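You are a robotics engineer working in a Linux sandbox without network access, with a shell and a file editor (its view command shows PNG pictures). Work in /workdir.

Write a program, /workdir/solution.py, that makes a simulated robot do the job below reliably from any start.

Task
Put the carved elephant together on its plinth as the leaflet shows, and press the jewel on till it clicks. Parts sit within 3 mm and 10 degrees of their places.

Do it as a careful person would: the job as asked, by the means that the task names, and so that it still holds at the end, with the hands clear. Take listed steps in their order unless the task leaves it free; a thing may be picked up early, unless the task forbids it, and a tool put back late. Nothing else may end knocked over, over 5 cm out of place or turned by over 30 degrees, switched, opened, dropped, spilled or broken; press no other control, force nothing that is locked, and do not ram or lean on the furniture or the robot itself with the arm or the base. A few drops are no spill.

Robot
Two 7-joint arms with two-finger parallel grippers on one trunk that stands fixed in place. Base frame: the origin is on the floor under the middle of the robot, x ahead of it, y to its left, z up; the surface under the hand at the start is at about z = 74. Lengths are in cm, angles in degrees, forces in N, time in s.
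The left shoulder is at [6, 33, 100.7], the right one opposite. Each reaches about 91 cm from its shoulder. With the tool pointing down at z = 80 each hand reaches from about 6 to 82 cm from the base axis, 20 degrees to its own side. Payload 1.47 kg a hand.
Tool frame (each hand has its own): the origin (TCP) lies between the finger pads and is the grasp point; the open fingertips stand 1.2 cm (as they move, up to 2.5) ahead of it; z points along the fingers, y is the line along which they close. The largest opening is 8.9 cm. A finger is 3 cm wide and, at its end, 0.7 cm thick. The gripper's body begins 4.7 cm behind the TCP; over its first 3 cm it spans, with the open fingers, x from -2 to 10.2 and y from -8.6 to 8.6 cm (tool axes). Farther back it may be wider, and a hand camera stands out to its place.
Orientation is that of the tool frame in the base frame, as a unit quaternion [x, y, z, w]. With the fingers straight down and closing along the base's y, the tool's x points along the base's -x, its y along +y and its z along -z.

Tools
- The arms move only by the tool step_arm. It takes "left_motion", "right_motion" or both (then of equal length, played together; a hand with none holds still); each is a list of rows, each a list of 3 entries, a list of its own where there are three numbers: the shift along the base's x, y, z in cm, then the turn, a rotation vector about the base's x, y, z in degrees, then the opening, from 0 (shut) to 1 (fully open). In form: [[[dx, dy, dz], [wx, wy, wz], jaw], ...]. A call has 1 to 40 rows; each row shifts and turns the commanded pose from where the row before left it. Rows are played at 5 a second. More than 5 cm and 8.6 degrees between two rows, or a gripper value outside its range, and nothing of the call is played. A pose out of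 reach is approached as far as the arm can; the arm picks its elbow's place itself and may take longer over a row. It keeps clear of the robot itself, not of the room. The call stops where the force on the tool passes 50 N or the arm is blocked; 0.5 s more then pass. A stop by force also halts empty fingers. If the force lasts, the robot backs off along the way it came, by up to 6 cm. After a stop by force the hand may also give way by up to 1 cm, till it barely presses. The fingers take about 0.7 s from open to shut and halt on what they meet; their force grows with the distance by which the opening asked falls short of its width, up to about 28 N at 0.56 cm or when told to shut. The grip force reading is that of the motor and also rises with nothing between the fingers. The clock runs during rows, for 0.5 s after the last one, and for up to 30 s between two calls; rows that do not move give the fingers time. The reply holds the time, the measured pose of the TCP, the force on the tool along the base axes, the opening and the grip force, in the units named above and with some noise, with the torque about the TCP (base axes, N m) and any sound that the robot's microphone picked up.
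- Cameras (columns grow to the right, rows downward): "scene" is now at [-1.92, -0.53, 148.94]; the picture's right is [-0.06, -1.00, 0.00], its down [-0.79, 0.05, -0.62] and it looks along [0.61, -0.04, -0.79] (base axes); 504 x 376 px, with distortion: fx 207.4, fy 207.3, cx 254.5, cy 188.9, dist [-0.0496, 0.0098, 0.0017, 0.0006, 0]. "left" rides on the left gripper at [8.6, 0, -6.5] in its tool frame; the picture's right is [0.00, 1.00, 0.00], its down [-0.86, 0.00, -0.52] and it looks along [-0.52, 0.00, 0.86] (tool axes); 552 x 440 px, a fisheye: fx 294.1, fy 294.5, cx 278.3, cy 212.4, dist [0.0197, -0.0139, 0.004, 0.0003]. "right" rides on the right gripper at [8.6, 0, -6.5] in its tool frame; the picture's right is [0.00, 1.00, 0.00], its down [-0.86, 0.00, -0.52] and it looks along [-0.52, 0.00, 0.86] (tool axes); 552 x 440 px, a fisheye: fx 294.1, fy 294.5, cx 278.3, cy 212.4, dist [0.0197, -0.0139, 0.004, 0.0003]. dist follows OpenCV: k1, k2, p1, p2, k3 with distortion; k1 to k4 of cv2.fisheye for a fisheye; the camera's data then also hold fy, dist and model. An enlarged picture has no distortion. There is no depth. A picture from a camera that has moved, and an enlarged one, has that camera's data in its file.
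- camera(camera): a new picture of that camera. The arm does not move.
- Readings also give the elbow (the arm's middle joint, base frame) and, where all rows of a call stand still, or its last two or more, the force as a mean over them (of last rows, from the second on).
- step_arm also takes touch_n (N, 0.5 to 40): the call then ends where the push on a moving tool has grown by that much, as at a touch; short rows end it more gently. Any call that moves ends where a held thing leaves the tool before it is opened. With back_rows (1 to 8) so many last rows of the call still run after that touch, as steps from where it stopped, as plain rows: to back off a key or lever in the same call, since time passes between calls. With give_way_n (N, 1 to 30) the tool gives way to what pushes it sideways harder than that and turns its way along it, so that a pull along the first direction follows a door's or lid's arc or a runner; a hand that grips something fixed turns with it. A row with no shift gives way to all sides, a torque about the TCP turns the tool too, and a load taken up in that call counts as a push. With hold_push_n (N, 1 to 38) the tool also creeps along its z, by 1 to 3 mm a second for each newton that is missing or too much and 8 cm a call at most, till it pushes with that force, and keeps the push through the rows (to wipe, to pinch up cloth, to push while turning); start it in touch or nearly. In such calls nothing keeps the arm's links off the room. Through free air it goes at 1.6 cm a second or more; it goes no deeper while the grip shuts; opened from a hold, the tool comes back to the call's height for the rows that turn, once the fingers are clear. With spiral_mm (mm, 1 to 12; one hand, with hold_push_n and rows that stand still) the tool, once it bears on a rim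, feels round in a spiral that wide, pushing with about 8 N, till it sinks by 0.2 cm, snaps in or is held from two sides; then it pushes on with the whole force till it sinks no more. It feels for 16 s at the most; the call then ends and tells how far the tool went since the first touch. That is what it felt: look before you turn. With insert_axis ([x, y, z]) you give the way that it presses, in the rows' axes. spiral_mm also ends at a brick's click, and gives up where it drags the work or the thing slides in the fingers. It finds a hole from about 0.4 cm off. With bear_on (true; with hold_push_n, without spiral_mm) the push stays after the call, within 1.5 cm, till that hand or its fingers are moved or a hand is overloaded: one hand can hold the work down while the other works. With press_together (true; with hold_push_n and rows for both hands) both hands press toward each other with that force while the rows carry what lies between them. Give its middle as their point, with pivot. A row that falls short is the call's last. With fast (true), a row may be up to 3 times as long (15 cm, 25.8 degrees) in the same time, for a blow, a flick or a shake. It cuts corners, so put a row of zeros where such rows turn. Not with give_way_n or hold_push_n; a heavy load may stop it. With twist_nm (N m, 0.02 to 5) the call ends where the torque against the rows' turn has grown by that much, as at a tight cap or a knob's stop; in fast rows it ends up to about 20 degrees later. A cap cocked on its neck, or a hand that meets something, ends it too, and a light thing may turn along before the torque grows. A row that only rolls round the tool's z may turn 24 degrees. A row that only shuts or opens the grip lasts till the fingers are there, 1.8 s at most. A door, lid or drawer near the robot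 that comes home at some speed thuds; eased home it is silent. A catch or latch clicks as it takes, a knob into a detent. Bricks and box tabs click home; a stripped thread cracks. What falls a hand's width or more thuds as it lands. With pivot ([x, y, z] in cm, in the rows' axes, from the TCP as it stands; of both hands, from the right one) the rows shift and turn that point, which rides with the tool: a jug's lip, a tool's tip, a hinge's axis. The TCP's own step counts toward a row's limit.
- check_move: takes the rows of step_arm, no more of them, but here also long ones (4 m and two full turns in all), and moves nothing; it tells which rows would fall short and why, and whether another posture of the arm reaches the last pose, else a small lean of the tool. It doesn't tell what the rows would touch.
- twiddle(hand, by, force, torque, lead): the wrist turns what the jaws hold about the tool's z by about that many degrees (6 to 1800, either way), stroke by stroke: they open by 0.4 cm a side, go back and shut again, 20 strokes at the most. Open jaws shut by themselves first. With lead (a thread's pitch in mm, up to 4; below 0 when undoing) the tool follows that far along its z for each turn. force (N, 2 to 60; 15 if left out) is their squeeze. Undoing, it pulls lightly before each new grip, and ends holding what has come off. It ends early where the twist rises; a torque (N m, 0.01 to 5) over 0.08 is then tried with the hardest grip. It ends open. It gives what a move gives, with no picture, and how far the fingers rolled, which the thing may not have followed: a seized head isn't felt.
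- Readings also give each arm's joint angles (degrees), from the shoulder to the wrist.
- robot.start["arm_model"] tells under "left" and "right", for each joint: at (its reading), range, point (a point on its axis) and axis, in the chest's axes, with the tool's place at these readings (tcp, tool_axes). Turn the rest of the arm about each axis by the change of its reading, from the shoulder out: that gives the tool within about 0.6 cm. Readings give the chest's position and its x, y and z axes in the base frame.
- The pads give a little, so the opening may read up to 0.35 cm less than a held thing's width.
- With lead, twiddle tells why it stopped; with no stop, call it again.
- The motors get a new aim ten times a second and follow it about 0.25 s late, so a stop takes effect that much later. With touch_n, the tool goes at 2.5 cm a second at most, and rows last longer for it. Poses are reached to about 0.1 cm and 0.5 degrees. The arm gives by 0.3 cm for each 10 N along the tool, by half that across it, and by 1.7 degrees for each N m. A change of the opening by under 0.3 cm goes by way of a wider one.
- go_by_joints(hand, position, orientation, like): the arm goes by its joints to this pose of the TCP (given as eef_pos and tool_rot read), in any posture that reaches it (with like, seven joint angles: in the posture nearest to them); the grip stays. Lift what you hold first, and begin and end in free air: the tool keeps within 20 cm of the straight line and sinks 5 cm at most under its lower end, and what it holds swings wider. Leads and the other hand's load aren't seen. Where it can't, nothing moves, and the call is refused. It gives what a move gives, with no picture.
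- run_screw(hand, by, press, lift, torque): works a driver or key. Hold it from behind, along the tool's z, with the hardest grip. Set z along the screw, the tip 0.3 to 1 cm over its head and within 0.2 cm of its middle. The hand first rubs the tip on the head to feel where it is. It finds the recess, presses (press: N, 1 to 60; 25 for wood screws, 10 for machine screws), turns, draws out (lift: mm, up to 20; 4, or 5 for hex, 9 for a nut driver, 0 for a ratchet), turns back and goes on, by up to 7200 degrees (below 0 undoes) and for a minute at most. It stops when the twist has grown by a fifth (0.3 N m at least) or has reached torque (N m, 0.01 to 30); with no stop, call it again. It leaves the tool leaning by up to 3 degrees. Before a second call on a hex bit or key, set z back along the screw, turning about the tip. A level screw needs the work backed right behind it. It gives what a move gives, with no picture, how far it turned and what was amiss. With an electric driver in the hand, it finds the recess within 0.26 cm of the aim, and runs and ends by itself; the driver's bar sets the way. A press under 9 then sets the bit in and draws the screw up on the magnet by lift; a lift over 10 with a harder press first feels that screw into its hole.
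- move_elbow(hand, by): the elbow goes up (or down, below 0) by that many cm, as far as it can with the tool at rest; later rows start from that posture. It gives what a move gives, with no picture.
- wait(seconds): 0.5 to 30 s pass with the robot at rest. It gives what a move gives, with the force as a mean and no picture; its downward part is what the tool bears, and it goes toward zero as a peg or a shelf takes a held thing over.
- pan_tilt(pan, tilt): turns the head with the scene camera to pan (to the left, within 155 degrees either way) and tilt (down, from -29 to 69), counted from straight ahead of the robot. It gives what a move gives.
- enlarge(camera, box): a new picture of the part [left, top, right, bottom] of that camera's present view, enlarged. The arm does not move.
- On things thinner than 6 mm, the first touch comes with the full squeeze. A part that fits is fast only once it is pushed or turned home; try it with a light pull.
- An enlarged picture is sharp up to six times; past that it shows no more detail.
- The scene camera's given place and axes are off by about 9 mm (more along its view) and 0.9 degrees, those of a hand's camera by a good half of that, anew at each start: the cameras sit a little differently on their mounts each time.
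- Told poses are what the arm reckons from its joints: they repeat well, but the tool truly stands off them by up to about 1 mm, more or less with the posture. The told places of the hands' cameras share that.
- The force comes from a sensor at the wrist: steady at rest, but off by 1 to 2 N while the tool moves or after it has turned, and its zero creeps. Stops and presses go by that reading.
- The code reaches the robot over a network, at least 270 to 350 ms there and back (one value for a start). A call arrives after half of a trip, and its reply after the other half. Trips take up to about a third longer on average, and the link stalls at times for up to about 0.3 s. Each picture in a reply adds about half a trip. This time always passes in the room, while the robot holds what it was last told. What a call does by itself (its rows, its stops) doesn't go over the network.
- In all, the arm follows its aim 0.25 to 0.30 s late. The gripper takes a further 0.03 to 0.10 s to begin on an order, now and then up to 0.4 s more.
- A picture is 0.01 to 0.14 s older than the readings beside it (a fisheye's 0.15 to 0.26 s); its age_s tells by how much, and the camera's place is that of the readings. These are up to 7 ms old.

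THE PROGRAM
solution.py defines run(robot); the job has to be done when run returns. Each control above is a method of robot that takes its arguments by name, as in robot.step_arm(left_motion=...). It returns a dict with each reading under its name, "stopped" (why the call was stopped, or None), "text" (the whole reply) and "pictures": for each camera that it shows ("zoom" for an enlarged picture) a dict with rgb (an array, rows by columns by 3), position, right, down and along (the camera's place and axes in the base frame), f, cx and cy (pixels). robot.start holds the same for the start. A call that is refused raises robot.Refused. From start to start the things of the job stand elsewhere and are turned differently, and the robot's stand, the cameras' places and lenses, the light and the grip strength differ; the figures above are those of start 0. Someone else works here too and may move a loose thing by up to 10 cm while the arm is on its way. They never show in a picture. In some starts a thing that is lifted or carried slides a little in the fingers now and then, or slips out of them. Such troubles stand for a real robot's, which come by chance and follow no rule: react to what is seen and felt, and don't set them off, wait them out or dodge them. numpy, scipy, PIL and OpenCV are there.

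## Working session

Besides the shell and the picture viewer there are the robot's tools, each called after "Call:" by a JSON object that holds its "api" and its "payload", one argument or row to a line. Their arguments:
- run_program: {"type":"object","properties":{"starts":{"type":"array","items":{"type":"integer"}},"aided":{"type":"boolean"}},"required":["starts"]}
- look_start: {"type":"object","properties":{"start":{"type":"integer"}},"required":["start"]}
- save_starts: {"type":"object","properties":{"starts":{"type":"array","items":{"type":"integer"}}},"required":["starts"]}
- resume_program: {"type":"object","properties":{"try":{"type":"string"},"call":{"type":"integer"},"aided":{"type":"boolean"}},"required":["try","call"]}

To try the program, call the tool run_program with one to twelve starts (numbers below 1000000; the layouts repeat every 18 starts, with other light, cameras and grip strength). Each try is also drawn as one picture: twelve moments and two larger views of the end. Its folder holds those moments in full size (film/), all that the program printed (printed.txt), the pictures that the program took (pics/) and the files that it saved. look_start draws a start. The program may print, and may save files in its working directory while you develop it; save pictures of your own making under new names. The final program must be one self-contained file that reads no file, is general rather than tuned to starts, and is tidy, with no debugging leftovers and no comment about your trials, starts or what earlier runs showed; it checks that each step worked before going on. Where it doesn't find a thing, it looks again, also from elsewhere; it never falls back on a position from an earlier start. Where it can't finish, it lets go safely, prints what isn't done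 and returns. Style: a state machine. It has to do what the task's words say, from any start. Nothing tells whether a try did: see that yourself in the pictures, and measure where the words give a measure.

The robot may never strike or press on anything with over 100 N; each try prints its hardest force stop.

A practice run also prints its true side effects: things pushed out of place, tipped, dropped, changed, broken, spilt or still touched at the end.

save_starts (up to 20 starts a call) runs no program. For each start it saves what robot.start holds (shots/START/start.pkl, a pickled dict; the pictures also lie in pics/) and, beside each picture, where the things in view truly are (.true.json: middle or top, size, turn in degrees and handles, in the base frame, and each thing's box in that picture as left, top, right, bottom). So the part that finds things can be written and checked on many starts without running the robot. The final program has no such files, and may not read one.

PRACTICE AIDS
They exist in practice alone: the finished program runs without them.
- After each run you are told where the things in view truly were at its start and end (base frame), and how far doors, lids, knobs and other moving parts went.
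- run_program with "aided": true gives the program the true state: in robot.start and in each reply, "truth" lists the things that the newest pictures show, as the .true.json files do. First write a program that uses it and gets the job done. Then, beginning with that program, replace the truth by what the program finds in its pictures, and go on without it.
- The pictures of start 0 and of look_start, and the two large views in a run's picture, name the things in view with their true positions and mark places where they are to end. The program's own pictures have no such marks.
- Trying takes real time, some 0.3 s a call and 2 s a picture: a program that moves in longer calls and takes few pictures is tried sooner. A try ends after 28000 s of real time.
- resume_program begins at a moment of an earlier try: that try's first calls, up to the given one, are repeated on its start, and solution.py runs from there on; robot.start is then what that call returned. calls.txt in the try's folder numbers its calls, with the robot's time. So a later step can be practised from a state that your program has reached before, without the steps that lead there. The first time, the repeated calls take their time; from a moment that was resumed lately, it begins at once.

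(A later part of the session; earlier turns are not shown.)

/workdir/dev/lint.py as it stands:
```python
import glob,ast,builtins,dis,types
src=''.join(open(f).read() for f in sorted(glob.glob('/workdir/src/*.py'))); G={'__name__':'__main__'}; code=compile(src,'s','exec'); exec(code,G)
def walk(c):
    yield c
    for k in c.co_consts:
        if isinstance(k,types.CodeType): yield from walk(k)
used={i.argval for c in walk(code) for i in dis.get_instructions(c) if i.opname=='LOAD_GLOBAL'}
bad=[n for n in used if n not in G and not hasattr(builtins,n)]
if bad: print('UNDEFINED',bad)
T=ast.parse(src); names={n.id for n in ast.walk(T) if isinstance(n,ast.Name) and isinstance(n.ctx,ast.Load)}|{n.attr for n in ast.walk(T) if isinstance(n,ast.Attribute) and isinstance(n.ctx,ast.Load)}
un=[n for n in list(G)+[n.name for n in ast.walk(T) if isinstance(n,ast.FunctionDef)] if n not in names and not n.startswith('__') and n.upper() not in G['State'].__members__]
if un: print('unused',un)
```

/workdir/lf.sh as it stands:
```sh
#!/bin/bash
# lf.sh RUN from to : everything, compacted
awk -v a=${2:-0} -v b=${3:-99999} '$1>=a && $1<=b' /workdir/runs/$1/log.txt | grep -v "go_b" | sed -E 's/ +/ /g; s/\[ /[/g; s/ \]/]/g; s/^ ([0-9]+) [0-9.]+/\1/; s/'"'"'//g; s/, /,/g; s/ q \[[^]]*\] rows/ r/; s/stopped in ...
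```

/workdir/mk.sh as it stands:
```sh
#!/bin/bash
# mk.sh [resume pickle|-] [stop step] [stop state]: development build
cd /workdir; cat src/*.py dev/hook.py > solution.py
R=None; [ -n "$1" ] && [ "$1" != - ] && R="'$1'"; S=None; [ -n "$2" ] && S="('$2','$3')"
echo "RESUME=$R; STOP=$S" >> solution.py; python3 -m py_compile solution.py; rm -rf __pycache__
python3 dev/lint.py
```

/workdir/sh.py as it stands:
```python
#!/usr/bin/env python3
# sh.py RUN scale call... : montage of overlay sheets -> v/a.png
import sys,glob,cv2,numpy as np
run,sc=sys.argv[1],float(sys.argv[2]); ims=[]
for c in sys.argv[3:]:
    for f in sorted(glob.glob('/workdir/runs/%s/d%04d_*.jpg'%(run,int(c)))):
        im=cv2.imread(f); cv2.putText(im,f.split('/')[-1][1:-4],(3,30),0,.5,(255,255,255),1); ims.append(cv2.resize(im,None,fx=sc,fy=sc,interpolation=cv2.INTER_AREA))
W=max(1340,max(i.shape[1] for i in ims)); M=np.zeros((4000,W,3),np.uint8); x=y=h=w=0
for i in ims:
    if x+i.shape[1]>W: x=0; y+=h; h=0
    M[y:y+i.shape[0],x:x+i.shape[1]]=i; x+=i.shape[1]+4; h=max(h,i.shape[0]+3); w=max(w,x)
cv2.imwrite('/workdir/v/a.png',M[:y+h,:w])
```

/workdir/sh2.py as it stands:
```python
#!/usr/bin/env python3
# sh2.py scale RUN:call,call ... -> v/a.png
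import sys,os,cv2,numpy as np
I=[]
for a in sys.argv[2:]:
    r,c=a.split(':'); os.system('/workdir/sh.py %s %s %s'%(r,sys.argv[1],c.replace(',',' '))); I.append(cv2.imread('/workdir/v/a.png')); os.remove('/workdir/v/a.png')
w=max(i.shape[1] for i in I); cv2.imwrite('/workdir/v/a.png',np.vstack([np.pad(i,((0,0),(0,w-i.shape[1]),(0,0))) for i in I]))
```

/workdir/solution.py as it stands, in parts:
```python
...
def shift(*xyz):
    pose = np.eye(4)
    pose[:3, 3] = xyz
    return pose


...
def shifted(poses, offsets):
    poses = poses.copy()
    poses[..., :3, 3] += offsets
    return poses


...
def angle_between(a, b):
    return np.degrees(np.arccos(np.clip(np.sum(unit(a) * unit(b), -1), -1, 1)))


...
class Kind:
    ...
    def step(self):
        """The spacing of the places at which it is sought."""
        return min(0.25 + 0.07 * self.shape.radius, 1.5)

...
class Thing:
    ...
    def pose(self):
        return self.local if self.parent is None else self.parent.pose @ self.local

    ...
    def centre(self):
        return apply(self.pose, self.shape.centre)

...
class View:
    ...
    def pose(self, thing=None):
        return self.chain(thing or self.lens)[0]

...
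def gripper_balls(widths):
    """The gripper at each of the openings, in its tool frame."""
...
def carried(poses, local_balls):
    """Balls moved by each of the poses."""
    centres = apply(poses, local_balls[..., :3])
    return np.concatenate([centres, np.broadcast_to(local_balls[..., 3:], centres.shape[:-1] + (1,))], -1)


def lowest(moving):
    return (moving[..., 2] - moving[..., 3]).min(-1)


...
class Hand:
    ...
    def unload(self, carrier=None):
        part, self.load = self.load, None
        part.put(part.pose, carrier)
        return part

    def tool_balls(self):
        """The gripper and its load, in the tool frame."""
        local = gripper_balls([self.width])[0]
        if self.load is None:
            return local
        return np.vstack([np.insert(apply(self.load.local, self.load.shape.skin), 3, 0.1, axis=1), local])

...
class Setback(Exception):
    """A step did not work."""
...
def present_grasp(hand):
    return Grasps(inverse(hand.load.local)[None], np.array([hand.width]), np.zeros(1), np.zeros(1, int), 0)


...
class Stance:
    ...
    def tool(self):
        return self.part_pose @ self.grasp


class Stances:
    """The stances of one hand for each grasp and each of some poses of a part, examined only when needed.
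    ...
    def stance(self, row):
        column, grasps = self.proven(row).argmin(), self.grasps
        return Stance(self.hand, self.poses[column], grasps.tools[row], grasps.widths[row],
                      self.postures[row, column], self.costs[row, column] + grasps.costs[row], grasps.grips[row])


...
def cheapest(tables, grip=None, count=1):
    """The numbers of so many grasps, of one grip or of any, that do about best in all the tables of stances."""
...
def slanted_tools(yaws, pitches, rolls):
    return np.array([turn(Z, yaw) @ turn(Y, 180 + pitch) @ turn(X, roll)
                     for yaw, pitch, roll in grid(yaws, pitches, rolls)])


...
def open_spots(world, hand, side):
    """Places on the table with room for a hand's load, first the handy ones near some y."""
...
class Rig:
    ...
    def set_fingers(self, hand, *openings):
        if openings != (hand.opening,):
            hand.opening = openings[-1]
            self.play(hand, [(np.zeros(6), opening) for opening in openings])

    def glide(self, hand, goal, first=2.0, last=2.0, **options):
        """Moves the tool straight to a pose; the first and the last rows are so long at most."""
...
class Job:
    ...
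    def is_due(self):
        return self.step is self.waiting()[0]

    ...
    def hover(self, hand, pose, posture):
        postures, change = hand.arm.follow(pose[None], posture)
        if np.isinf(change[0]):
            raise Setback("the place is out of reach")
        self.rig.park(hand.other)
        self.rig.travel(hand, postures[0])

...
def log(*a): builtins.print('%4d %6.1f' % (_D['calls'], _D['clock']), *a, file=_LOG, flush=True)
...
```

```bash
cd /workdir && cat > dev/x_drop.py <<'EOF'

_route = Job.route; _dropped = set()
DROPS = {'body': (55, 75), 'saddle': (60, 110), 'head': (55, 110), 'left ear': (0, 90), 'cup': (85, 120), 'jewel': (50, 90), 'right tusk': (0, 180), 'leg 4': (40, 90)}
def _route2(job):
    name, hand, part, w = job.step.name, job.hand, job.part, job.world
    if name not in DROPS or name in _dropped or not job.is_due(): return _route(job)
    _dropped.add(name); rng = np.random.default_rng(int(abs(part.centre[0]) * 1000))
    tools = slanted_tools(range(0, 360, 30), range(-75, 76, 25), range(-75, 76, 25))
    tilts = np.array([angle_between((t @ part.local)[:3, 2], Z) for t in tools]); lo, hi = DROPS[name]
    tools = tools[(tilts >= min(lo, tilts.max() - 10)) & (tilts <= hi)]
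    if name == 'body': tools = tools[np.abs((tools @ part.local)[:, 2, 1]) > .8]
    tools = shifted(tools, np.outer(1.6 - lowest(carried(tools, np.vstack([hand.tool_balls(), gripper_balls([8.8])[0]]))), Z))
    for spot in itertools.islice(open_spots(w, hand, 0.5 * hand.arm.shoulder[1]), 6):
        for rows in np.array_split(rng.permutation(len(tools)), max(1, len(tools) // 12)):
            T = Stances(w, hand, part, present_grasp(hand), shifted(tools[rows], spot) @ part.local, 2 * Z)
            if len(cheapest([T])) and T.stance(0).cost < 4:
                s = T.stance(0); job.hover(hand, shifted(s.tool, 7 * Z), s.posture); job.rig.glide(hand, s.tool, touch_n=4)
                log('!! TEST DROP', name, 'tilt %.0f from %.1f' % (angle_between(part.pose[:3, 2], Z), part.bottom - 74))
                hand.unload(); job.rig.set_fingers(hand, min(8.8, hand.width + 3)); job.rig.glide(hand, shifted(hand.tool.pose @ shift(0, 0, -6), 3 * Z))
                job.exits = []; raise Setback('dropped for test')
    log('!! NO DROP', name); return _route(job)
Job.route = _route2
EOF
./mk.sh -; cat dev/x_drop.py >> solution.py
```

```text
(no output)
```

Call:
{"api": "run_program", "payload": {
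  "starts": [120,121,122,123,124,125,126,127],
  "aided": true
}}

```text
start 120: the program ran to its end; ended at 2004 s after 1111 calls; force stops 0; side effects: none; picture: runs/034_start120/film.png
truly, at the start (base frame, cm): oval plinth middle [51.1, -2.2, 74.9], turned -86.0 degrees; elephant leg middle [52.8, 22.0, 77.2], turned 33.0 degrees; elephant leg middle [62.3, 6.8, 77.2], turned 5.0 degrees; elephant leg middle [62.2, -5.0, 77.2], turned -92.0 degrees; elephant leg middle [37.0, 0.7, 77.2], turned 18.0 degrees; elephant body middle [59.2, 38.0, 77.9], turned -177.0 degrees; elephant head middle [58.7, -23.1, 77.0], turned -77.0 degrees; elephant ear middle [44.7, -21.2, 78.1], turned 66.0 degrees; elephant ear middle [42.0, -27.2, 78.1], turned 66.0 degrees; elephant tail middle [54.4, -18.2, 74.5], turned -33.0 degrees; wooden tusk middle [69.3, -34.8, 75.7], turned -115.0 degrees; wooden tusk middle [73.8, -37.0, 75.7], turned -115.0 degrees; saddle middle [33.7, 7.9, 76.2], turned 125.0 degrees; lotus cup middle [43.2, 24.6, 75.5], turned 37.0 degrees; flame jewel middle [65.2, -23.2, 75.7], turned 128.0 degrees; ear holder middle [42.0, -27.2, 76.6], turned -114.0 degrees
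truly, at the end (base frame, cm): oval plinth middle [51.1, -2.2, 74.9], turned -86.0 degrees; elephant leg middle [49.8, -5.3, 78.0], turned 66.0 degrees; elephant leg middle [49.5, 0.7, 78.0], turned -167.0 degrees; elephant leg middle [52.4, 0.9, 78.0], turned 16.0 degrees; elephant leg middle [52.9, -5.1, 78.0], turned 112.0 degrees; elephant body middle [51.1, -0.4, 84.3], turned 94.0 degrees; elephant head middle [50.5, 7.8, 85.6], turned 95.0 degrees; elephant ear middle [48.3, 5.2, 85.8], turned 96.0 degrees; elephant ear middle [53.2, 5.7, 85.8], turned -85.0 degrees; elephant tail middle [51.5, -7.5, 84.2], turned 94.0 degrees; wooden tusk middle [47.8, 9.3, 83.7], turned -146.0 degrees; wooden tusk middle [52.8, 9.8, 83.7], turned -22.0 degrees; saddle middle [51.2, -2.2, 85.1], turned 94.0 degrees; lotus cup middle [51.2, -2.3, 88.8], turned -176.0 degrees; flame jewel middle [51.2, -2.3, 91.1], turned 132.0 degrees; ear holder middle [42.0, -27.2, 76.6], turned -114.0 degrees
The elephant is together and the jewel has clicked.

start 121: the program ran to its end; ended at 2852 s after 1539 calls; force stops 0; side effects: none; picture: runs/034_start121/film.png
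truly, at the start (base frame, cm): oval plinth middle [51.3, -4.9, 74.9], turned -2.0 degrees; elephant leg middle [79.7, 27.9, 77.2], turned 1.0 degrees; elephant leg middle [64.3, -3.3, 77.2], turned 22.0 degrees; elephant leg middle [58.2, 5.7, 77.2], turned 35.0 degrees; elephant leg middle [38.9, 8.1, 77.2], turned -124.0 degrees; elephant body middle [46.0, 27.2, 77.9], turned -14.0 degrees; elephant head middle [62.5, -18.6, 77.0], turned -97.0 degrees; elephant ear middle [38.8, -16.9, 78.1], turned 104.0 degrees; elephant ear middle [40.4, -23.3, 78.1], turned 104.0 degrees; elephant tail middle [58.4, -11.7, 74.5], turned -109.0 degrees; wooden tusk middle [65.1, -39.0, 75.7], turned -52.0 degrees; wooden tusk middle [69.0, -35.9, 75.7], turned -52.0 degrees; saddle middle [36.1, -2.5, 76.2], turned 169.0 degrees; lotus cup middle [52.2, 17.6, 75.5], turned -99.0 degrees; flame jewel middle [48.7, 11.8, 75.7], turned -168.0 degrees; ear holder middle [40.3, -23.3, 76.6], turned -76.0 degrees
truly, at the end (base frame, cm): oval plinth middle [51.3, -4.9, 74.9], turned -2.0 degrees; elephant leg middle [48.4, -3.3, 78.0], turned -128.0 degrees; elephant leg middle [48.2, -6.3, 78.0], turned 124.0 degrees; elephant leg middle [54.4, -3.5, 78.0], turned 123.0 degrees; elephant leg middle [54.2, -6.5, 78.0], turned 38.0 degrees; elephant body middle [49.5, -4.8, 84.3], turned 178.0 degrees; elephant head middle [41.4, -4.5, 85.6], turned 177.0 degrees; elephant ear middle [53.3, -18.5, 76.3], turned -31.0 degrees; elephant ear middle [43.6, -7.1, 85.8], turned 178.0 degrees; elephant tail middle [58.4, -11.7, 74.5], turned -109.0 degrees; wooden tusk middle [39.4, -7.0, 83.7], turned -62.0 degrees; wooden tusk middle [39.7, -1.9, 83.7], turned 60.0 degrees;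 saddle middle [51.4, -4.9, 85.1], turned -3.0 degrees; lotus cup middle [52.2, 17.6, 75.5], turned -99.0 degrees; flame jewel middle [48.7, 11.8, 75.7], turned -168.0 degrees; ear holder middle [40.3, -23.3, 76.6], turned -76.0 degrees
Not done: right ear, tail, cup, jewel

start 122: the program ran to its end; ended at 2331 s after 1236 calls; force stops 0; side effects: none; picture: runs/034_start122/film.png
truly, at the start (base frame, cm): oval plinth middle [63.4, -6.6, 74.9], turned -91.0 degrees; elephant leg middle [70.1, 6.3, 77.2], turned 93.0 degrees; elephant leg middle [39.7, 5.9, 77.2], turned -80.0 degrees; elephant leg middle [64.4, 8.1, 77.2], turned -172.0 degrees; elephant leg middle [75.6, 29.5, 77.2], turned 28.0 degrees; elephant body middle [51.2, 32.7, 77.9], turned -153.0 degrees; elephant head middle [66.2, -26.4, 77.0], turned -116.0 degrees; elephant ear middle [51.5, -21.7, 78.1], turned 105.0 degrees; elephant ear middle [53.2, -28.0, 78.1], turned 105.0 degrees; elephant tail middle [66.2, -47.9, 74.5], turned -135.0 degrees; wooden tusk middle [74.3, -38.5, 75.7], turned -89.0 degrees; wooden tusk middle [79.2, -38.3, 75.7], turned -89.0 degrees; saddle middle [52.8, 20.6, 76.2], turned -142.0 degrees; lotus cup middle [48.2, 7.1, 75.5], turned 121.0 degrees; flame jewel middle [42.7, -19.1, 75.7], turned -137.0 degrees; ear holder middle [53.2, -28.1, 76.6], turned -75.0 degrees
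truly, at the end (base frame, cm): oval plinth middle [63.4, -6.7, 74.9], turned -91.0 degrees; elephant leg middle [64.9, -3.7, 78.0], turned 46.0 degrees; elephant leg middle [64.8, -9.7, 78.0], turned -22.0 degrees; elephant leg middle [61.8, -9.7, 78.0], turned -158.0 degrees; elephant leg middle [61.9, -3.7, 78.0], turned -57.0 degrees; elephant body middle [63.4, -4.9, 84.3], turned 89.0 degrees; elephant head middle [63.6, 3.3, 85.6], turned 86.0 degrees; elephant ear middle [49.7, -9.6, 75.4], turned 0.0 degrees; elephant ear middle [61.0, 1.1, 85.8], turned 87.0 degrees; elephant tail middle [66.2, -47.9, 74.5], turned -135.0 degrees; wooden tusk middle [61.2, 5.3, 83.7], turned -155.0 degrees; wooden tusk middle [66.2, 4.9, 83.7], turned 156.0 degrees; saddle middle [63.3, -6.8, 85.1], turned -91.0 degrees; lotus cup middle [47.7, 6.4, 75.5], turned 120.0 degrees; flame jewel middle [42.7, -19.1, 75.7], turned -137.0 degrees; ear holder middle [53.2, -28.1, 76.6], turned -75.0 degrees
Not done: right ear, tail, cup, jewel

start 123: the program ran to its end; ended at 2462 s after 1307 calls; force stops 0; side effects: none; picture: runs/034_start123/film.png
truly, at the start (base frame, cm): oval plinth middle [70.4, -10.8, 74.9], turned -36.0 degrees; elephant leg middle [55.0, 10.4, 77.2], turned 114.0 degrees; elephant leg middle [49.8, 20.2, 77.2], turned -65.0 degrees; elephant leg middle [54.5, -11.8, 77.2], turned -33.0 degrees; elephant leg middle [64.7, 1.8, 77.2], turned 77.0 degrees; elephant body middle [62.1, 15.7, 78.0], turned -89.0 degrees; elephant head middle [77.3, -27.1, 77.0], turned -92.0 degrees; elephant ear middle [61.0, -32.5, 78.1], turned 103.0 degrees; elephant ear middle [62.5, -38.9, 78.1], turned 103.0 degrees; elephant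 tail middle [53.1, -27.9, 74.5], turned -143.0 degrees; wooden tusk middle [83.7, -38.2, 75.7], turned -75.0 degrees; wooden tusk middle [88.5, -36.9, 75.7], turned -75.0 degrees; saddle middle [49.2, -0.9, 76.2], turned -129.0 degrees; lotus cup middle [49.2, 12.7, 75.5], turned -18.0 degrees; flame jewel middle [54.6, -21.1, 75.7], turned -76.0 degrees; leg holder middle [74.0, 18.0, 75.0], turned -90.0 degrees
truly, at the end (base frame, cm): oval plinth middle [70.4, -10.9, 74.9], turned -36.0 degrees; elephant leg middle [68.8, -7.9, 78.0], turned -131.0 degrees; elephant leg middle [73.7, -11.4, 78.0], turned 49.0 degrees; elephant leg middle [71.9, -13.9, 78.0], turned 7.0 degrees; elephant leg middle [67.1, -10.4, 78.0], turned -154.0 degrees; elephant body middle [68.8, -9.9, 84.3], turned 144.0 degrees; elephant head middle [62.2, -5.2, 85.6], turned 146.0 degrees; elephant ear middle [69.4, -24.3, 76.0], turned 60.0 degrees; elephant ear middle [62.7, -8.5, 85.8], turned 145.0 degrees; elephant tail middle [53.1, -27.9, 74.5], turned -143.0 degrees; wooden tusk middle [59.3, -6.2, 83.7], turned 83.0 degrees; wooden tusk middle [62.1, -2.1, 83.7], turned 25.0 degrees; saddle middle [70.4, -11.0, 85.1], turned 145.0 degrees; lotus cup middle [42.9, 7.2, 75.5], turned 28.0 degrees; flame jewel middle [54.6, -21.1, 75.7], turned -76.0 degrees
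Not done: right ear, tail, cup, jewel

start 124: the program ran to its end; ended at 2186 s after 1209 calls; force stops 0; side effects: none; picture: runs/034_start124/film.png
truly, at the start (base frame, cm): oval plinth middle [53.6, 1.1, 74.9], turned -130.0 degrees; elephant leg middle [61.7, 14.2, 77.2], turned -98.0 degrees; elephant leg middle [87.5, 26.1, 77.2], turned -102.0 degrees; elephant leg middle [41.5, 21.9, 77.2], turned 150.0 degrees; elephant leg middle [61.4, 30.6, 77.2], turned -50.0 degrees; elephant body middle [53.8, 31.7, 77.9], turned 95.0 degrees; elephant head middle [67.8, -24.5, 77.0], turned -72.0 degrees; elephant ear middle [58.8, -24.4, 78.1], turned 90.0 degrees; elephant ear middle [58.8, -31.0, 78.1], turned 90.0 degrees; elephant tail middle [43.9, -40.6, 74.5], turned -42.0 degrees; wooden tusk middle [74.6, -36.3, 75.7], turned -80.0 degrees; wooden tusk middle [79.5, -35.4, 75.7], turned -80.0 degrees; saddle middle [54.9, 17.7, 76.2], turned -156.0 degrees; lotus cup middle [47.4, -13.4, 75.5], turned 23.0 degrees; flame jewel middle [53.1, -13.7, 75.7], turned -1.0 degrees; ear holder middle [58.7, -31.0, 76.6], turned -90.0 degrees
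truly, at the end (base frame, cm): oval plinth middle [53.6, 1.1, 74.9], turned -130.0 degrees; elephant leg middle [54.4, 4.4, 78.1], turned 43.0 degrees; elephant leg middle [50.5, -0.2, 78.0], turned 151.0 degrees; elephant leg middle [56.7, 2.4, 78.0], turned 65.0 degrees; elephant leg middle [52.9, -2.2, 78.0], turned 151.0 degrees; elephant body middle [52.4, -0.3, 84.3], turned -130.0 degrees; elephant head middle [47.0, -6.4, 85.6], turned -134.0 degrees; elephant ear middle [50.5, -6.4, 85.8], turned -135.0 degrees; elephant ear middle [61.9, -13.6, 76.0], turned 0.0 degrees; elephant tail middle [43.9, -40.6, 74.5], turned -42.0 degrees; wooden tusk middle [47.6, -9.5, 83.7], turned -14.0 degrees; wooden tusk middle [44.0, -6.0, 83.7], turned -78.0 degrees; saddle middle [53.6, 1.2, 85.1], turned -130.0 degrees; lotus cup middle [47.4, -13.4, 75.5], turned 23.0 degrees; flame jewel middle [53.1, -13.7, 75.7], turned -1.0 degrees; ear holder middle [58.7, -31.0, 76.6], turned -90.0 degrees
Not done: right ear, tail, cup, jewel

start 125: the program ran to its end; ended at 2686 s after 1397 calls; force stops 0; side effects: none; picture: runs/034_start125/film.png
truly, at the start (base frame, cm): oval plinth middle [56.2, -7.7, 74.9], turned 151.0 degrees; elephant leg middle [52.5, 23.9, 77.2], turned -146.0 degrees; elephant leg middle [44.4, 7.4, 77.2], turned 27.0 degrees; elephant leg middle [75.7, 26.2, 77.2], turned 142.0 degrees; elephant leg middle [38.3, 34.8, 77.2], turned 148.0 degrees; elephant body middle [38.8, 24.8, 77.9], turned -34.0 degrees; elephant head middle [54.7, -27.1, 77.0], turned -118.0 degrees; elephant ear middle [45.7, -26.2, 78.1], turned 89.0 degrees; elephant ear middle [45.6, -32.8, 78.1], turned 89.0 degrees; elephant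 tail middle [58.0, -33.9, 74.5], turned -92.0 degrees; wooden tusk middle [54.0, -40.2, 75.7], turned -99.0 degrees; wooden tusk middle [58.9, -41.0, 75.7], turned -99.0 degrees; saddle middle [39.6, -2.2, 76.2], turned 33.0 degrees; lotus cup middle [34.0, -15.0, 75.5], turned -168.0 degrees; flame jewel middle [32.1, -28.2, 75.7], turned -55.0 degrees; ear holder middle [45.5, -32.8, 76.6], turned -91.0 degrees
truly, at the end (base frame, cm): oval plinth middle [56.2, -7.7, 74.9], turned 151.0 degrees; elephant leg middle [52.9, -7.6, 78.0], turned -9.0 degrees; elephant leg middle [59.6, -7.9, 78.0], turned 58.0 degrees; elephant leg middle [54.3, -5.0, 78.0], turned 13.0 degrees; elephant leg middle [58.1, -10.5, 78.0], turned 148.0 degrees; elephant body middle [54.6, -6.9, 84.3], turned 151.0 degrees; elephant head middle [47.4, -3.0, 85.6], turned 153.0 degrees; elephant ear middle [48.4, -6.2, 85.8], turned 153.0 degrees; elephant ear middle [44.4, -16.6, 75.4], turned -150.0 degrees; elephant tail middle [58.0, -33.9, 74.5], turned -92.0 degrees; wooden tusk middle [44.7, -4.4, 83.7], turned -103.0 degrees; wooden tusk middle [47.0, 0.1, 83.6], turned -147.0 degrees; saddle middle [56.2, -7.8, 85.1], turned -29.0 degrees; lotus cup middle [34.0, -15.0, 75.5], turned -168.0 degrees; flame jewel middle [32.1, -28.2, 75.7], turned -55.0 degrees; ear holder middle [45.5, -32.8, 76.6], turned -91.0 degrees
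Not done: right ear, tail, cup, jewel

start 126: the program ran to its end; ended at 2586 s after 1386 calls; force stops 0; side effects: none; picture: runs/034_start126/film.png
truly, at the start (base frame, cm): oval plinth middle [60.6, -2.1, 74.9], turned -1.0 degrees; elephant leg middle [55.6, 11.7, 77.2], turned 141.0 degrees; elephant leg middle [59.4, 16.5, 77.2], turned 169.0 degrees; elephant leg middle [62.8, -14.4, 77.2], turned -49.0 degrees; elephant leg middle [60.7, 11.0, 77.2], turned -166.0 degrees; elephant body middle [48.9, 24.2, 77.9], turned 111.0 degrees; elephant head middle [68.2, -27.1, 77.0], turned -102.0 degrees; elephant ear middle [57.4, -25.4, 78.1], turned 79.0 degrees; elephant ear middle [56.2, -31.9, 78.1], turned 79.0 degrees; elephant tail middle [64.2, -9.3, 74.5], turned -76.0 degrees; wooden tusk middle [75.4, -42.6, 75.7], turned -115.0 degrees; wooden tusk middle [80.0, -44.8, 75.7], turned -115.0 degrees; saddle middle [43.0, -18.4, 76.2], turned 26.0 degrees; lotus cup middle [52.6, -13.0, 75.5], turned 96.0 degrees; flame jewel middle [45.7, 3.3, 75.7], turned -39.0 degrees; ear holder middle [56.1, -31.9, 76.6], turned -101.0 degrees
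truly, at the end (base frame, cm): oval plinth middle [60.6, -2.1, 74.9], turned -1.0 degrees; elephant leg middle [63.6, -3.7, 78.0], turned -100.0 degrees; elephant leg middle [63.7, -0.7, 78.0], turned -117.0 degrees; elephant leg middle [57.7, -0.5, 78.0], turned 17.0 degrees; elephant leg middle [57.6, -3.6, 78.0], turned 118.0 degrees; elephant body middle [58.8, -2.1, 84.3], turned 179.0 degrees; elephant head middle [50.7, -1.9, 85.6], turned 177.0 degrees; elephant ear middle [52.9, -4.4, 85.8], turned 177.0 degrees; elephant ear middle [66.1, -16.2, 76.5], turned 76.0 degrees; elephant tail middle [64.2, -9.3, 74.5], turned -76.0 degrees; wooden tusk middle [48.8, -4.3, 83.7], turned -65.0 degrees; wooden tusk middle [49.0, 0.7, 83.7], turned -125.0 degrees; saddle middle [60.7, -2.2, 85.1], turned 179.0 degrees; lotus cup middle [52.6, -13.0, 75.5], turned 96.0 degrees; flame jewel middle [45.7, 3.3, 75.7], turned -39.0 degrees; ear holder middle [56.1, -31.9, 76.6], turned -101.0 degrees
Not done: right ear, tail, cup, jewel

start 127: the program ran to its end; ended at 3038 s after 1490 calls; force stops 0; side effects: none; picture: runs/034_start127/film.png
truly, at the start (base frame, cm): oval plinth middle [65.5, -5.4, 74.9], turned 179.0 degrees; elephant leg middle [57.3, 17.0, 77.2], turned -148.0 degrees; elephant leg middle [60.5, 11.0, 77.2], turned 15.0 degrees; elephant leg middle [79.2, 27.2, 77.2], turned -46.0 degrees; elephant leg middle [41.8, -8.5, 77.2], turned 78.0 degrees; elephant body middle [51.9, 30.5, 77.9], turned 93.0 degrees; elephant head middle [67.8, -18.0, 77.0], turned -82.0 degrees; elephant ear middle [49.7, -19.6, 78.1], turned 122.0 degrees; elephant ear middle [53.3, -25.2, 78.1], turned 122.0 degrees; elephant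 tail middle [85.7, -39.0, 74.5], turned 45.0 degrees; wooden tusk middle [65.9, -41.4, 75.7], turned -102.0 degrees; wooden tusk middle [70.8, -42.4, 75.7], turned -102.0 degrees; saddle middle [42.8, -0.5, 76.2], turned -119.0 degrees; lotus cup middle [49.2, 11.4, 75.5], turned 28.0 degrees; flame jewel middle [51.5, -4.1, 75.7], turned -93.0 degrees; ear holder middle [53.2, -25.2, 76.6], turned -58.0 degrees
truly, at the end (base frame, cm): oval plinth middle [65.5, -5.4, 74.9], turned 179.0 degrees; elephant leg middle [68.5, -3.9, 78.0], turned -148.0 degrees; elephant leg middle [62.5, -6.8, 78.0], turned 59.0 degrees; elephant leg middle [62.5, -3.8, 78.0], turned 137.0 degrees; elephant leg middle [68.4, -6.9, 78.0], turned -163.0 degrees; elephant body middle [63.6, -5.4, 84.3], turned 179.0 degrees; elephant head middle [55.5, -5.2, 85.6], turned 179.0 degrees; elephant ear middle [65.8, -19.4, 76.3], turned -15.0 degrees; elephant ear middle [57.8, -7.7, 85.8], turned 179.0 degrees; elephant tail middle [85.7, -39.0, 74.5], turned 45.0 degrees; wooden tusk middle [53.6, -7.7, 83.7], turned 121.0 degrees; wooden tusk middle [53.7, -2.7, 83.7], turned 147.0 degrees; saddle middle [65.5, -5.4, 85.1], turned 178.0 degrees; lotus cup middle [48.1, 9.8, 75.5], turned 41.0 degrees; flame jewel middle [70.0, -31.6, 75.7], turned -78.0 degrees; ear holder middle [53.0, -25.3, 76.6], turned -57.0 degrees
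Not done: right ear, tail, cup, jewel
```

```bash
cd /workdir; for s in 120 121 122 123 124 125 126 127; do echo "== $s"; grep '!!' runs/034_start$s/log.txt | grep -v -e "TEST DROP" -e "dropped for test" | sed -E 's/^ *([0-9]+) +[0-9.]+ !! /\1 /; s/the //g' | cut -c1-70 | awk '{k=$0; sub(/^[0-9]+ /,"",k); if(!(k in c)){o[++n]=k; f[k]=$1}; c[k]++} END{for(i=1;i<=n;i++) print "  ",f[o[i]],c[o[i]]"x",o[i]}'; done
```

```text
== 120
   346 1x saddle: part is not where it was
   946 1x cup: its square hole is not in line with peg; turning it on by a p
   1111 1x The elephant is together and jewel has clicked.
== 121
   794 1x right tusk: fingers did not get hold of tusk
   977 8x right ear: part is not in sight
   1457 4x right ear: part is not where it was
   1536 1x Not done: right ear, tail, cup, jewel
== 122
   719 6x right ear: part is not where it was
   830 6x right ear: part is not in sight
   1234 1x Not done: right ear, tail, cup, jewel
== 123
   539 1x left tusk: tusk slipped out of fingers
   632 3x right tusk: part is not where it was
   841 6x right ear: part is not where it was
   900 2x right ear: neither hand can get at part
   1036 4x right ear: part is not in sight
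   1301 1x Not done: right ear, tail, cup, jewel
== 124
   681 8x right ear: part is not where it was
   838 4x right ear: part is not in sight
   1206 1x Not done: right ear, tail, cup, jewel
== 125
   361 2x saddle: part is not where it was
   842 6x right ear: part is not where it was
   949 6x right ear: part is not in sight
   1396 1x Not done: right ear, tail, cup, jewel
== 126
   270 1x body: part is not where it was
   583 2x left tusk: left arm has no free way
   735 1x left ear: part is not where it was
   750 3x right ear: part is not where it was
   852 1x right ear: neither hand can get at part
   956 8x right ear: part is not in sight
   1384 1x Not done: right ear, tail, cup, jewel
== 127
   527 1x head: part is not in sight
   819 2x right ear: part is not where it was
   876 10x right ear: part is not in sight
   1489 1x Not done: right ear, tail, cup, jewel
```

```bash
cd /workdir && W=150 ./lf.sh 034_start124 610 720 | grep -v " step " | head -70; ls runs/034_start124 | grep -E "d06[1-9]"
```

```text
610 fit tusk [r,s] moved [-.03 -.04 -0. -.33 .32 -.15] d.049 sup [.84 .94] true-est [.03 .05 .12]
610 stance right cost 1.3 tilt 31 tip [.41 0. 2.61] dir [1. -0. 0.]
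610 CARRY right tusk 
616 fit tusk [s,l,r] moved [-.05 -.01 -.02 -.02 .68 -.04] d.102 sup [.75 .96] ref [.9 1.] err [4.98 2.65 .84] true-est [.08 .08 .08]
617 ALIGN right tusk 
626 fit tusk [s,r,l,l] moved [-.04 -.01 -.06 -.1 1.15 .05] d.067 sup [.79 .98] ref [.95 .75] err [.09 1.95 1.35] true-est [.05 .01 .04]
626 INSERT right tusk 
628 VERIFY right tusk 
630 fit tusk [s,r] moved [-.01 0. 0. .04 .02 .01] d.083 sup [.68 .43] ref [.94 .92] err [.06 -.02 3.07] true-est [.06 .04 .1]
630 RELEASE right tusk 
634 INSPECT right tusk 
640 fit tusk [r,s,r] moved [.04 .05 .03 -1.21 6.28 -.01] d.055 sup [.94 .8] ref [.93 .94] err [.07 .03 6.75] true-est [.02 -.01 .04]
640 INSPECT right tusk 
640 SEEK right tusk 
650 CHOOSE right tusk 
650 LOCATE left ear 
654 fit ear [s,r] moved [.01 -.01 .01 -.05 .81 .13] d.076 sup [.93 .9] true-est [.06 -.01 .03]
654 PLAN left ear 
654 stance right cost 1.7 tilt 27 tip [-0. 2.87 .78] dir [-0. .5 -.87]
654 APPROACH left ear 
658 fit ear [s,r,r] moved [.02 -0. .01 .2 .2 .14] d.060 sup [.92 .9] true-est [.07 -.03 .01]
658 PICK left ear 
666 !! TEST DROP left ear tilt 55 from 1.6
668 !! left ear: dropped for test
668 RECOVER left ear 
668 SEEK left ear 
676 stock ear .65 [63. -14.] MISSING []
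676 CHOOSE left ear 
676 LOCATE right ear 
681 fit ear [s,l,r] moved [-.4 -.21 .05 .14 .39 .29] d.094 sup [.39 1.] true-est [-1.32 .12 1.14]
681 !! right ear: the part is not where it was
681 RECOVER right ear 
681 SEEK right ear 
689 stock MISSING [ear]
689 CHOOSE right ear 
689 LOCATE left ear 
693 fit ear [s,r] moved [-.03 .06 .01 -.49 .46 .14] d.073 sup [.88 .9] true-est [.1 .01 -.03]
693 PLAN left ear 
693 stance right cost 1.8 tilt 26 tip [-0. 2.87 .78] dir [-0. .5 -.87]
693 APPROACH left ear 
697 fit ear [s,r,r] moved [.02 -.02 .03 .04 .2 .14] d.058 sup [.9 .9] true-est [.09 -0. -.06]
697 PICK left ear 
701 ROUTE left ear 
703 fit ear [r,s] moved [.06 -.01 .01 .04 -.2 .81] d.059 sup [.86 .87] true-est [-.02 .02 -.06]
703 stance right cost .7 tilt 30 tip [.03 2.84 .81] dir [0. .5 -.87]
703 CARRY left ear 
708 fit ear [s,l,r] moved [.02 .01 0. -.18 -.45 -.26] d.076 sup [.86 .85] ref [.89 1.] err [.06 6.85 .63] true-est [.13 -.02 -.01]
709 ALIGN left ear 
715 fit ear [s,l,r,l] moved [-.01 .01 .02 .31 .31 -.14] d.040 sup [.85 .77] ref [.91 .99] err [.03 1.94 .5] true-est [.08 .05 -.03]
715 INSERT left ear 
717 VERIFY left ear 
719 fit ear [l,r] moved [-0. -0. -.02 .1 .16 .09] d.062 sup [.9 .57] ref [.85 .77] err [.05 -.03 .49] true-est [.06 .05 .02]
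719 RELEASE left ear 
d0610_route_tusk.jpg
d0616_carry_tusk.jpg
d0626_align_tusk.jpg
d0630_verify_tusk.jpg
d0640_inspect_tusk.jpg
d0654_locate_ear.jpg
d0658_approach_ear.jpg
d0676_stock.jpg
d0681_locate_ear.jpg
d0689_stock.jpg
d0693_locate_ear.jpg
d0697_approach_ear.jpg
```

```bash
cd /workdir && cat src/35_search.py; sed -n '/^def ear_shape/,/^def tail_shape/p' src/20_models.py
```

```text
class Finder:
    """Slides the outline of a kind of thing over the edges that no known thing accounts for."""
    SECTORS = 16

    def __init__(self, view, kind, known, middle):
        self.view, self.kind = view, kind
        self.shrink = min(1.0, max(2.5 / kind.step, 4) / view.scale(middle))
        self.colours = cv2.resize(view.colours, None, fx=self.shrink, fy=self.shrink, interpolation=cv2.INTER_AREA)
        self.look = np.array(LOOKS[kind.shape.materials[0]])
        self.vivid = self.look[1:].max() > 1
        self.free = ~self.covered(known)
        if self.vivid:
            self.free &= self.tinted(known[0])
        self.maps = {}

    def cells(self, points):
        return np.clip((self.view.project(points) + 0.5) * self.shrink, -1e4, 1e4).astype(np.int32)

    def covered(self, known):
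        mask = np.zeros(self.colours.shape[:2], np.uint8)
        for thing in known:
            cells = self.cells(apply(self.view.pose(thing), thing.shape.points))
            if thing.kind is not TABLE and np.abs(cells).max() < 1e4:
                pieces = np.split(cells, np.cumsum([len(piece) for piece in thing.shape.pieces]))
                for material, corners in zip(thing.shape.materials, pieces):
                    if not self.vivid or material == "paper" or max(LOOKS[material]) > 1:
                        cv2.fillConvexPoly(mask, cv2.convexHull(corners), 1)
        return cv2.dilate(mask, np.ones((5, 5))) > 0

    def tinted(self, table):
        """Where the picture has the sought hue, judged against that of the table."""
        spots = apply(table.pose, grid(*[np.linspace(-1, 1, 40)] * 2, [0]) * TABLE_HALF)
        columns, rows = self.cells(spots[self.view.contains(self.view.project(spots), 2 / self.shrink)]).T
        samples = self.colours[rows, columns][self.free[rows, columns]]
        plain = np.median(samples if len(samples) > 10 else self.colours.reshape(-1, 3), axis=0)
        hue = (self.colours - plain)[..., 1:] @ unit(self.look[1:])
        return cv2.dilate(np.uint8(hue > 0.35), np.ones((7, 7))) > 0

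    def edge_distance(self, contrast, sectors, cells):
        """Distance from the cells to the nearest edge with that contrast and direction."""
        signed = length(contrast) > 0.45 and self.kind is not TABLE
        key = tuple(contrast) if signed else None
        if key not in self.maps:
            image = self.colours @ np.float32(unit(contrast) if signed else X + Z * (self.kind is TABLE))
            strength, angle = cv2.cartToPolar(*(cv2.Sobel(image, -1, k, 1 - k, scale=0.25) for k in (1, 0)))
            strong = self.free & (strength > 0.09 + 0.13 * signed * min(length(contrast), 1.5))
            sector = np.where(strong, angle * self.SECTORS / (2 * np.pi) % self.SECTORS, self.SECTORS).astype(np.uint8)
            count = self.SECTORS if signed else self.SECTORS // 2
            others = [np.uint8(np.append((k - np.arange(self.SECTORS)) % count > 1, 1)) for k in range(count)]
            self.maps[key] = np.array([cv2.distanceTransform(o[sector], cv2.DIST_L2, 3) for o in others]).clip(0, 1e4)
        maps = self.maps[key]
        inside = np.clip(cells, 0, np.array(maps.shape[:0:-1]) - 1)
        return maps[sectors % len(maps), inside[..., 1], inside[..., 0]] + np.abs(cells - inside) @ (1, 1)

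    def rate(self, pose, places):
        """How well the thing, in this pose shifted to each of the nearby places, fits the edges."""
        middle = places.mean(0)
        scale = self.view.scale(middle)
        spacing = self.kind.shape.radius * scale / 6
        outline = self.view.outline(Thing(self.kind, shift(*middle) @ pose), [], spacing, margin=-np.inf)
        sectors = np.round(np.arctan2(*outline.normals.T[::-1]) * self.SECTORS / (2 * np.pi)).astype(int)
        cells = self.cells(outline.points + (places - middle)[:, None])
        total = np.zeros(len(places))
        for contrast in set(map(tuple, outline.contrasts)):
            rows = (outline.contrasts == contrast).all(1)
            distance = self.edge_distance(contrast, sectors[rows], cells[:, rows])
            total += np.exp(-(distance / (0.7 * self.kind.step * scale * self.shrink)) ** 2).sum(1)
        return total / max(len(sectors), 1)

    def guesses(self, poses, places):
        """The best (score, pose) for each pose in each patch of the places that has edges all round."""
        centres = self.cells(places + apply(poses[0], self.kind.shape.centre))
        reach = self.kind.shape.radius * self.view.scale(places) * self.shrink
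        edges = self.edge_distance(-self.look, np.arange(self.SECTORS)[:, None], centres)
        places = places[(edges < reach).sum(0) >= 7]
        patches = np.floor(places[:, :2] / (7 + self.kind.shape.radius)) @ (1, 1000)
        for patch, pose in itertools.product(np.unique(patches), poses):
            scores = self.rate(pose, places[patches == patch])
            yield scores.max(), shift(*places[patches == patch][scores.argmax()]) @ pose


def resting_slack(thing, along=1.0, yaw=10.0, flat=False):
    """Slack for a loose thing.  Unless it is upright, flat or in its holder it may be leaning on something."""
    if thing.parent and thing.parent.kind in BERTHS:
        _, berths, play = BERTHS[thing.parent.kind]
        return Slack(thing, play, min(berths, key=lambda berth: length(berth[:3, 3] - thing.local[:3, 3])))
    axis, is_round = thing.pose[:3, 2], thing.kind.period == ROUND
    if angle_between(axis, Z) < 2:
        deviations = along, along, 0.02, 0.1, 0.1, 0.01 if is_round else yaw
    elif flat:
        deviations = along, along, 0.02, 0.1, 0.1, yaw
    else:
        deviations = along, along, 0.25, 0.01 if is_round else 6.0, 6.0, yaw
    frame = shift(*thing.centre) @ turn(Z, np.degrees(np.arctan2(axis[1], axis[0])))
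    return Slack(thing, deviations, frame=inverse(thing.pose) @ frame)


def leaning_slack(thing):
    """Slack for a part that may have come to rest on or against another."""
    return Slack(thing, (0.7, 0.7, 0.4, 10, 10, 10), frame=inverse(thing.pose) @ shift(*thing.centre))


def overlap(thing, others):
    """How deep a thing sticks in the others."""
    skin = apply(thing.pose, np.vstack([thing.shape.skin, [piece.mean(0) for piece in thing.shape.pieces]]))
    return -min([0] + [other.shape.distance(apply(inverse(other.pose), skin), 0.1).min() for other in others])


def settle(views, group, scene):
    """Fits a loose thing with what rides on it: at rest, or leaning if that is much better.  Tells how well it fits."""
    thing = group[0]

    def fitted(slack):
        match(views, group, [slack], scene, 1.5 * thing.kind.step)
        score, share = support(views, thing, scene)
        return score * min(1, 0.55 + share)

    resting = fitted(resting_slack(thing))
    if thing.kind.grips and thing.bottom < TABLE_HEIGHT - 0.7:
        return 0.0
    if resting > 0.72 or not thing.kind.grips:
        return resting
    level, middle = thing.local, thing.centre
    leaning = fitted(leaning_slack(thing)) - 0.08
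    change = thing.local @ inverse(level)
    if leaning < resting or thing.bottom < TABLE_HEIGHT - 0.7:
        thing.local = level
    elif angle_between(change[:3, 2], Z) < 7:
        thing.local = shift(*thing.centre[:2], middle[2]) @ turn(Z, heading(change)) @ shifted(level, -middle)
        fitted(resting_slack(thing))
    return max(resting, leaning)


def search(views, kind, poses, places, known, count=1, enough=0.55, riders=(), phantoms=()):
    """Up to so many things that the views show in about one of the poses, shifted to one of the places.

    The known things begin with the table.  Riders, each (kind, local pose), are what stands on the sought thing.
    A thing needs more support at the place of a phantom, which was seen there before and then was not.
    """
    centres = places + apply(poses[0], kind.shape.centre)
    margins = np.array([view.margin(view.project(centres)) for view in views])
    guesses = []
    for number, view in enumerate(views):
        share = places[(margins.argmax(0) == number) & (margins.max(0) > 0)]
        if len(share):
            guesses += Finder(view, kind, known, share.mean(0)).guesses(poses, share)
    tried = {}
    for guess, pose in sorted(guesses, key=lambda g: -g[0]):
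        thing = Thing(kind, pose)
        if len(tried) == 4 + 3 * count or guess < 0.25:
            break
        rivals = [score for other, score in tried.items() if length(thing.centre - other.centre) < 2]
        if len(rivals) < 4 and max(rivals, default=0) < 0.8 and overlap(thing, known) < 1.2:
            seeing = [view for view in views if view.contains(view.project(thing.centre), -20)]
            group = [thing] + [Thing(*rider, thing) for rider in riders]
            tried[thing] = settle(seeing, group, known + group)
            tried[thing] -= 0.12 * sum(other.kind is kind and length(other.centre - thing.centre) < 1.5
                                       for other in phantoms)
    found = []
    for thing in sorted(tried, key=tried.get, reverse=True):
        if tried[thing] > enough and overlap(thing, known + found) < 0.4:
            found.append(thing)
    return found[:count]


def ear_shape():
    half, crown, pit, chin, cheek = 0.24, (1.42, 1.47), (0.91, 0), (1.24, -0.21), (1.49, -0.96)
    return Shape(
        ("red", post((0, half, 0.45), (-0.78, half, 0.45), (-1.00, 0.14, 0.34))),
        ("red", plate(half, (-0.53, 0), (-0.56, 0.61), (0.41, 1.19), crown, pit)),
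        ("red", plate(half, pit, crown, chin)),
        ("red", plate(half, chin, crown, cheek)),
        ("red", plate(half, crown, (2.47, 1.37), (3.41, 0.68), (3.77, -0.47), (3.47, -1.87), (2.74, -3.07),
                      (2.20, -3.45), (1.89, -3.44), (1.46, -2.94), cheek)))


def tail_shape():
```

```bash
cd /workdir && A=""; for s in 124 122 123 125 126 127; do c=$(grep -B2 -m1 "right ear: the part is not where" runs/034_start$s/log.txt | grep fit | awk '{print $1}'); A="$A 034_start$s:$c"; done; echo $A; ./sh2.py 0.62 $A; python3 -c "
import cv2,numpy as np
a=cv2.imread('/workdir/v/a.png'); h=a.shape[0]//2; cv2.imwrite('/workdir/v/a.png',np.hstack([a[:h],a[h:2*h]]))"
```

```text
034_start124:681 034_start122:719 034_start123:841 034_start125:842 034_start126:750 034_start127:819
```

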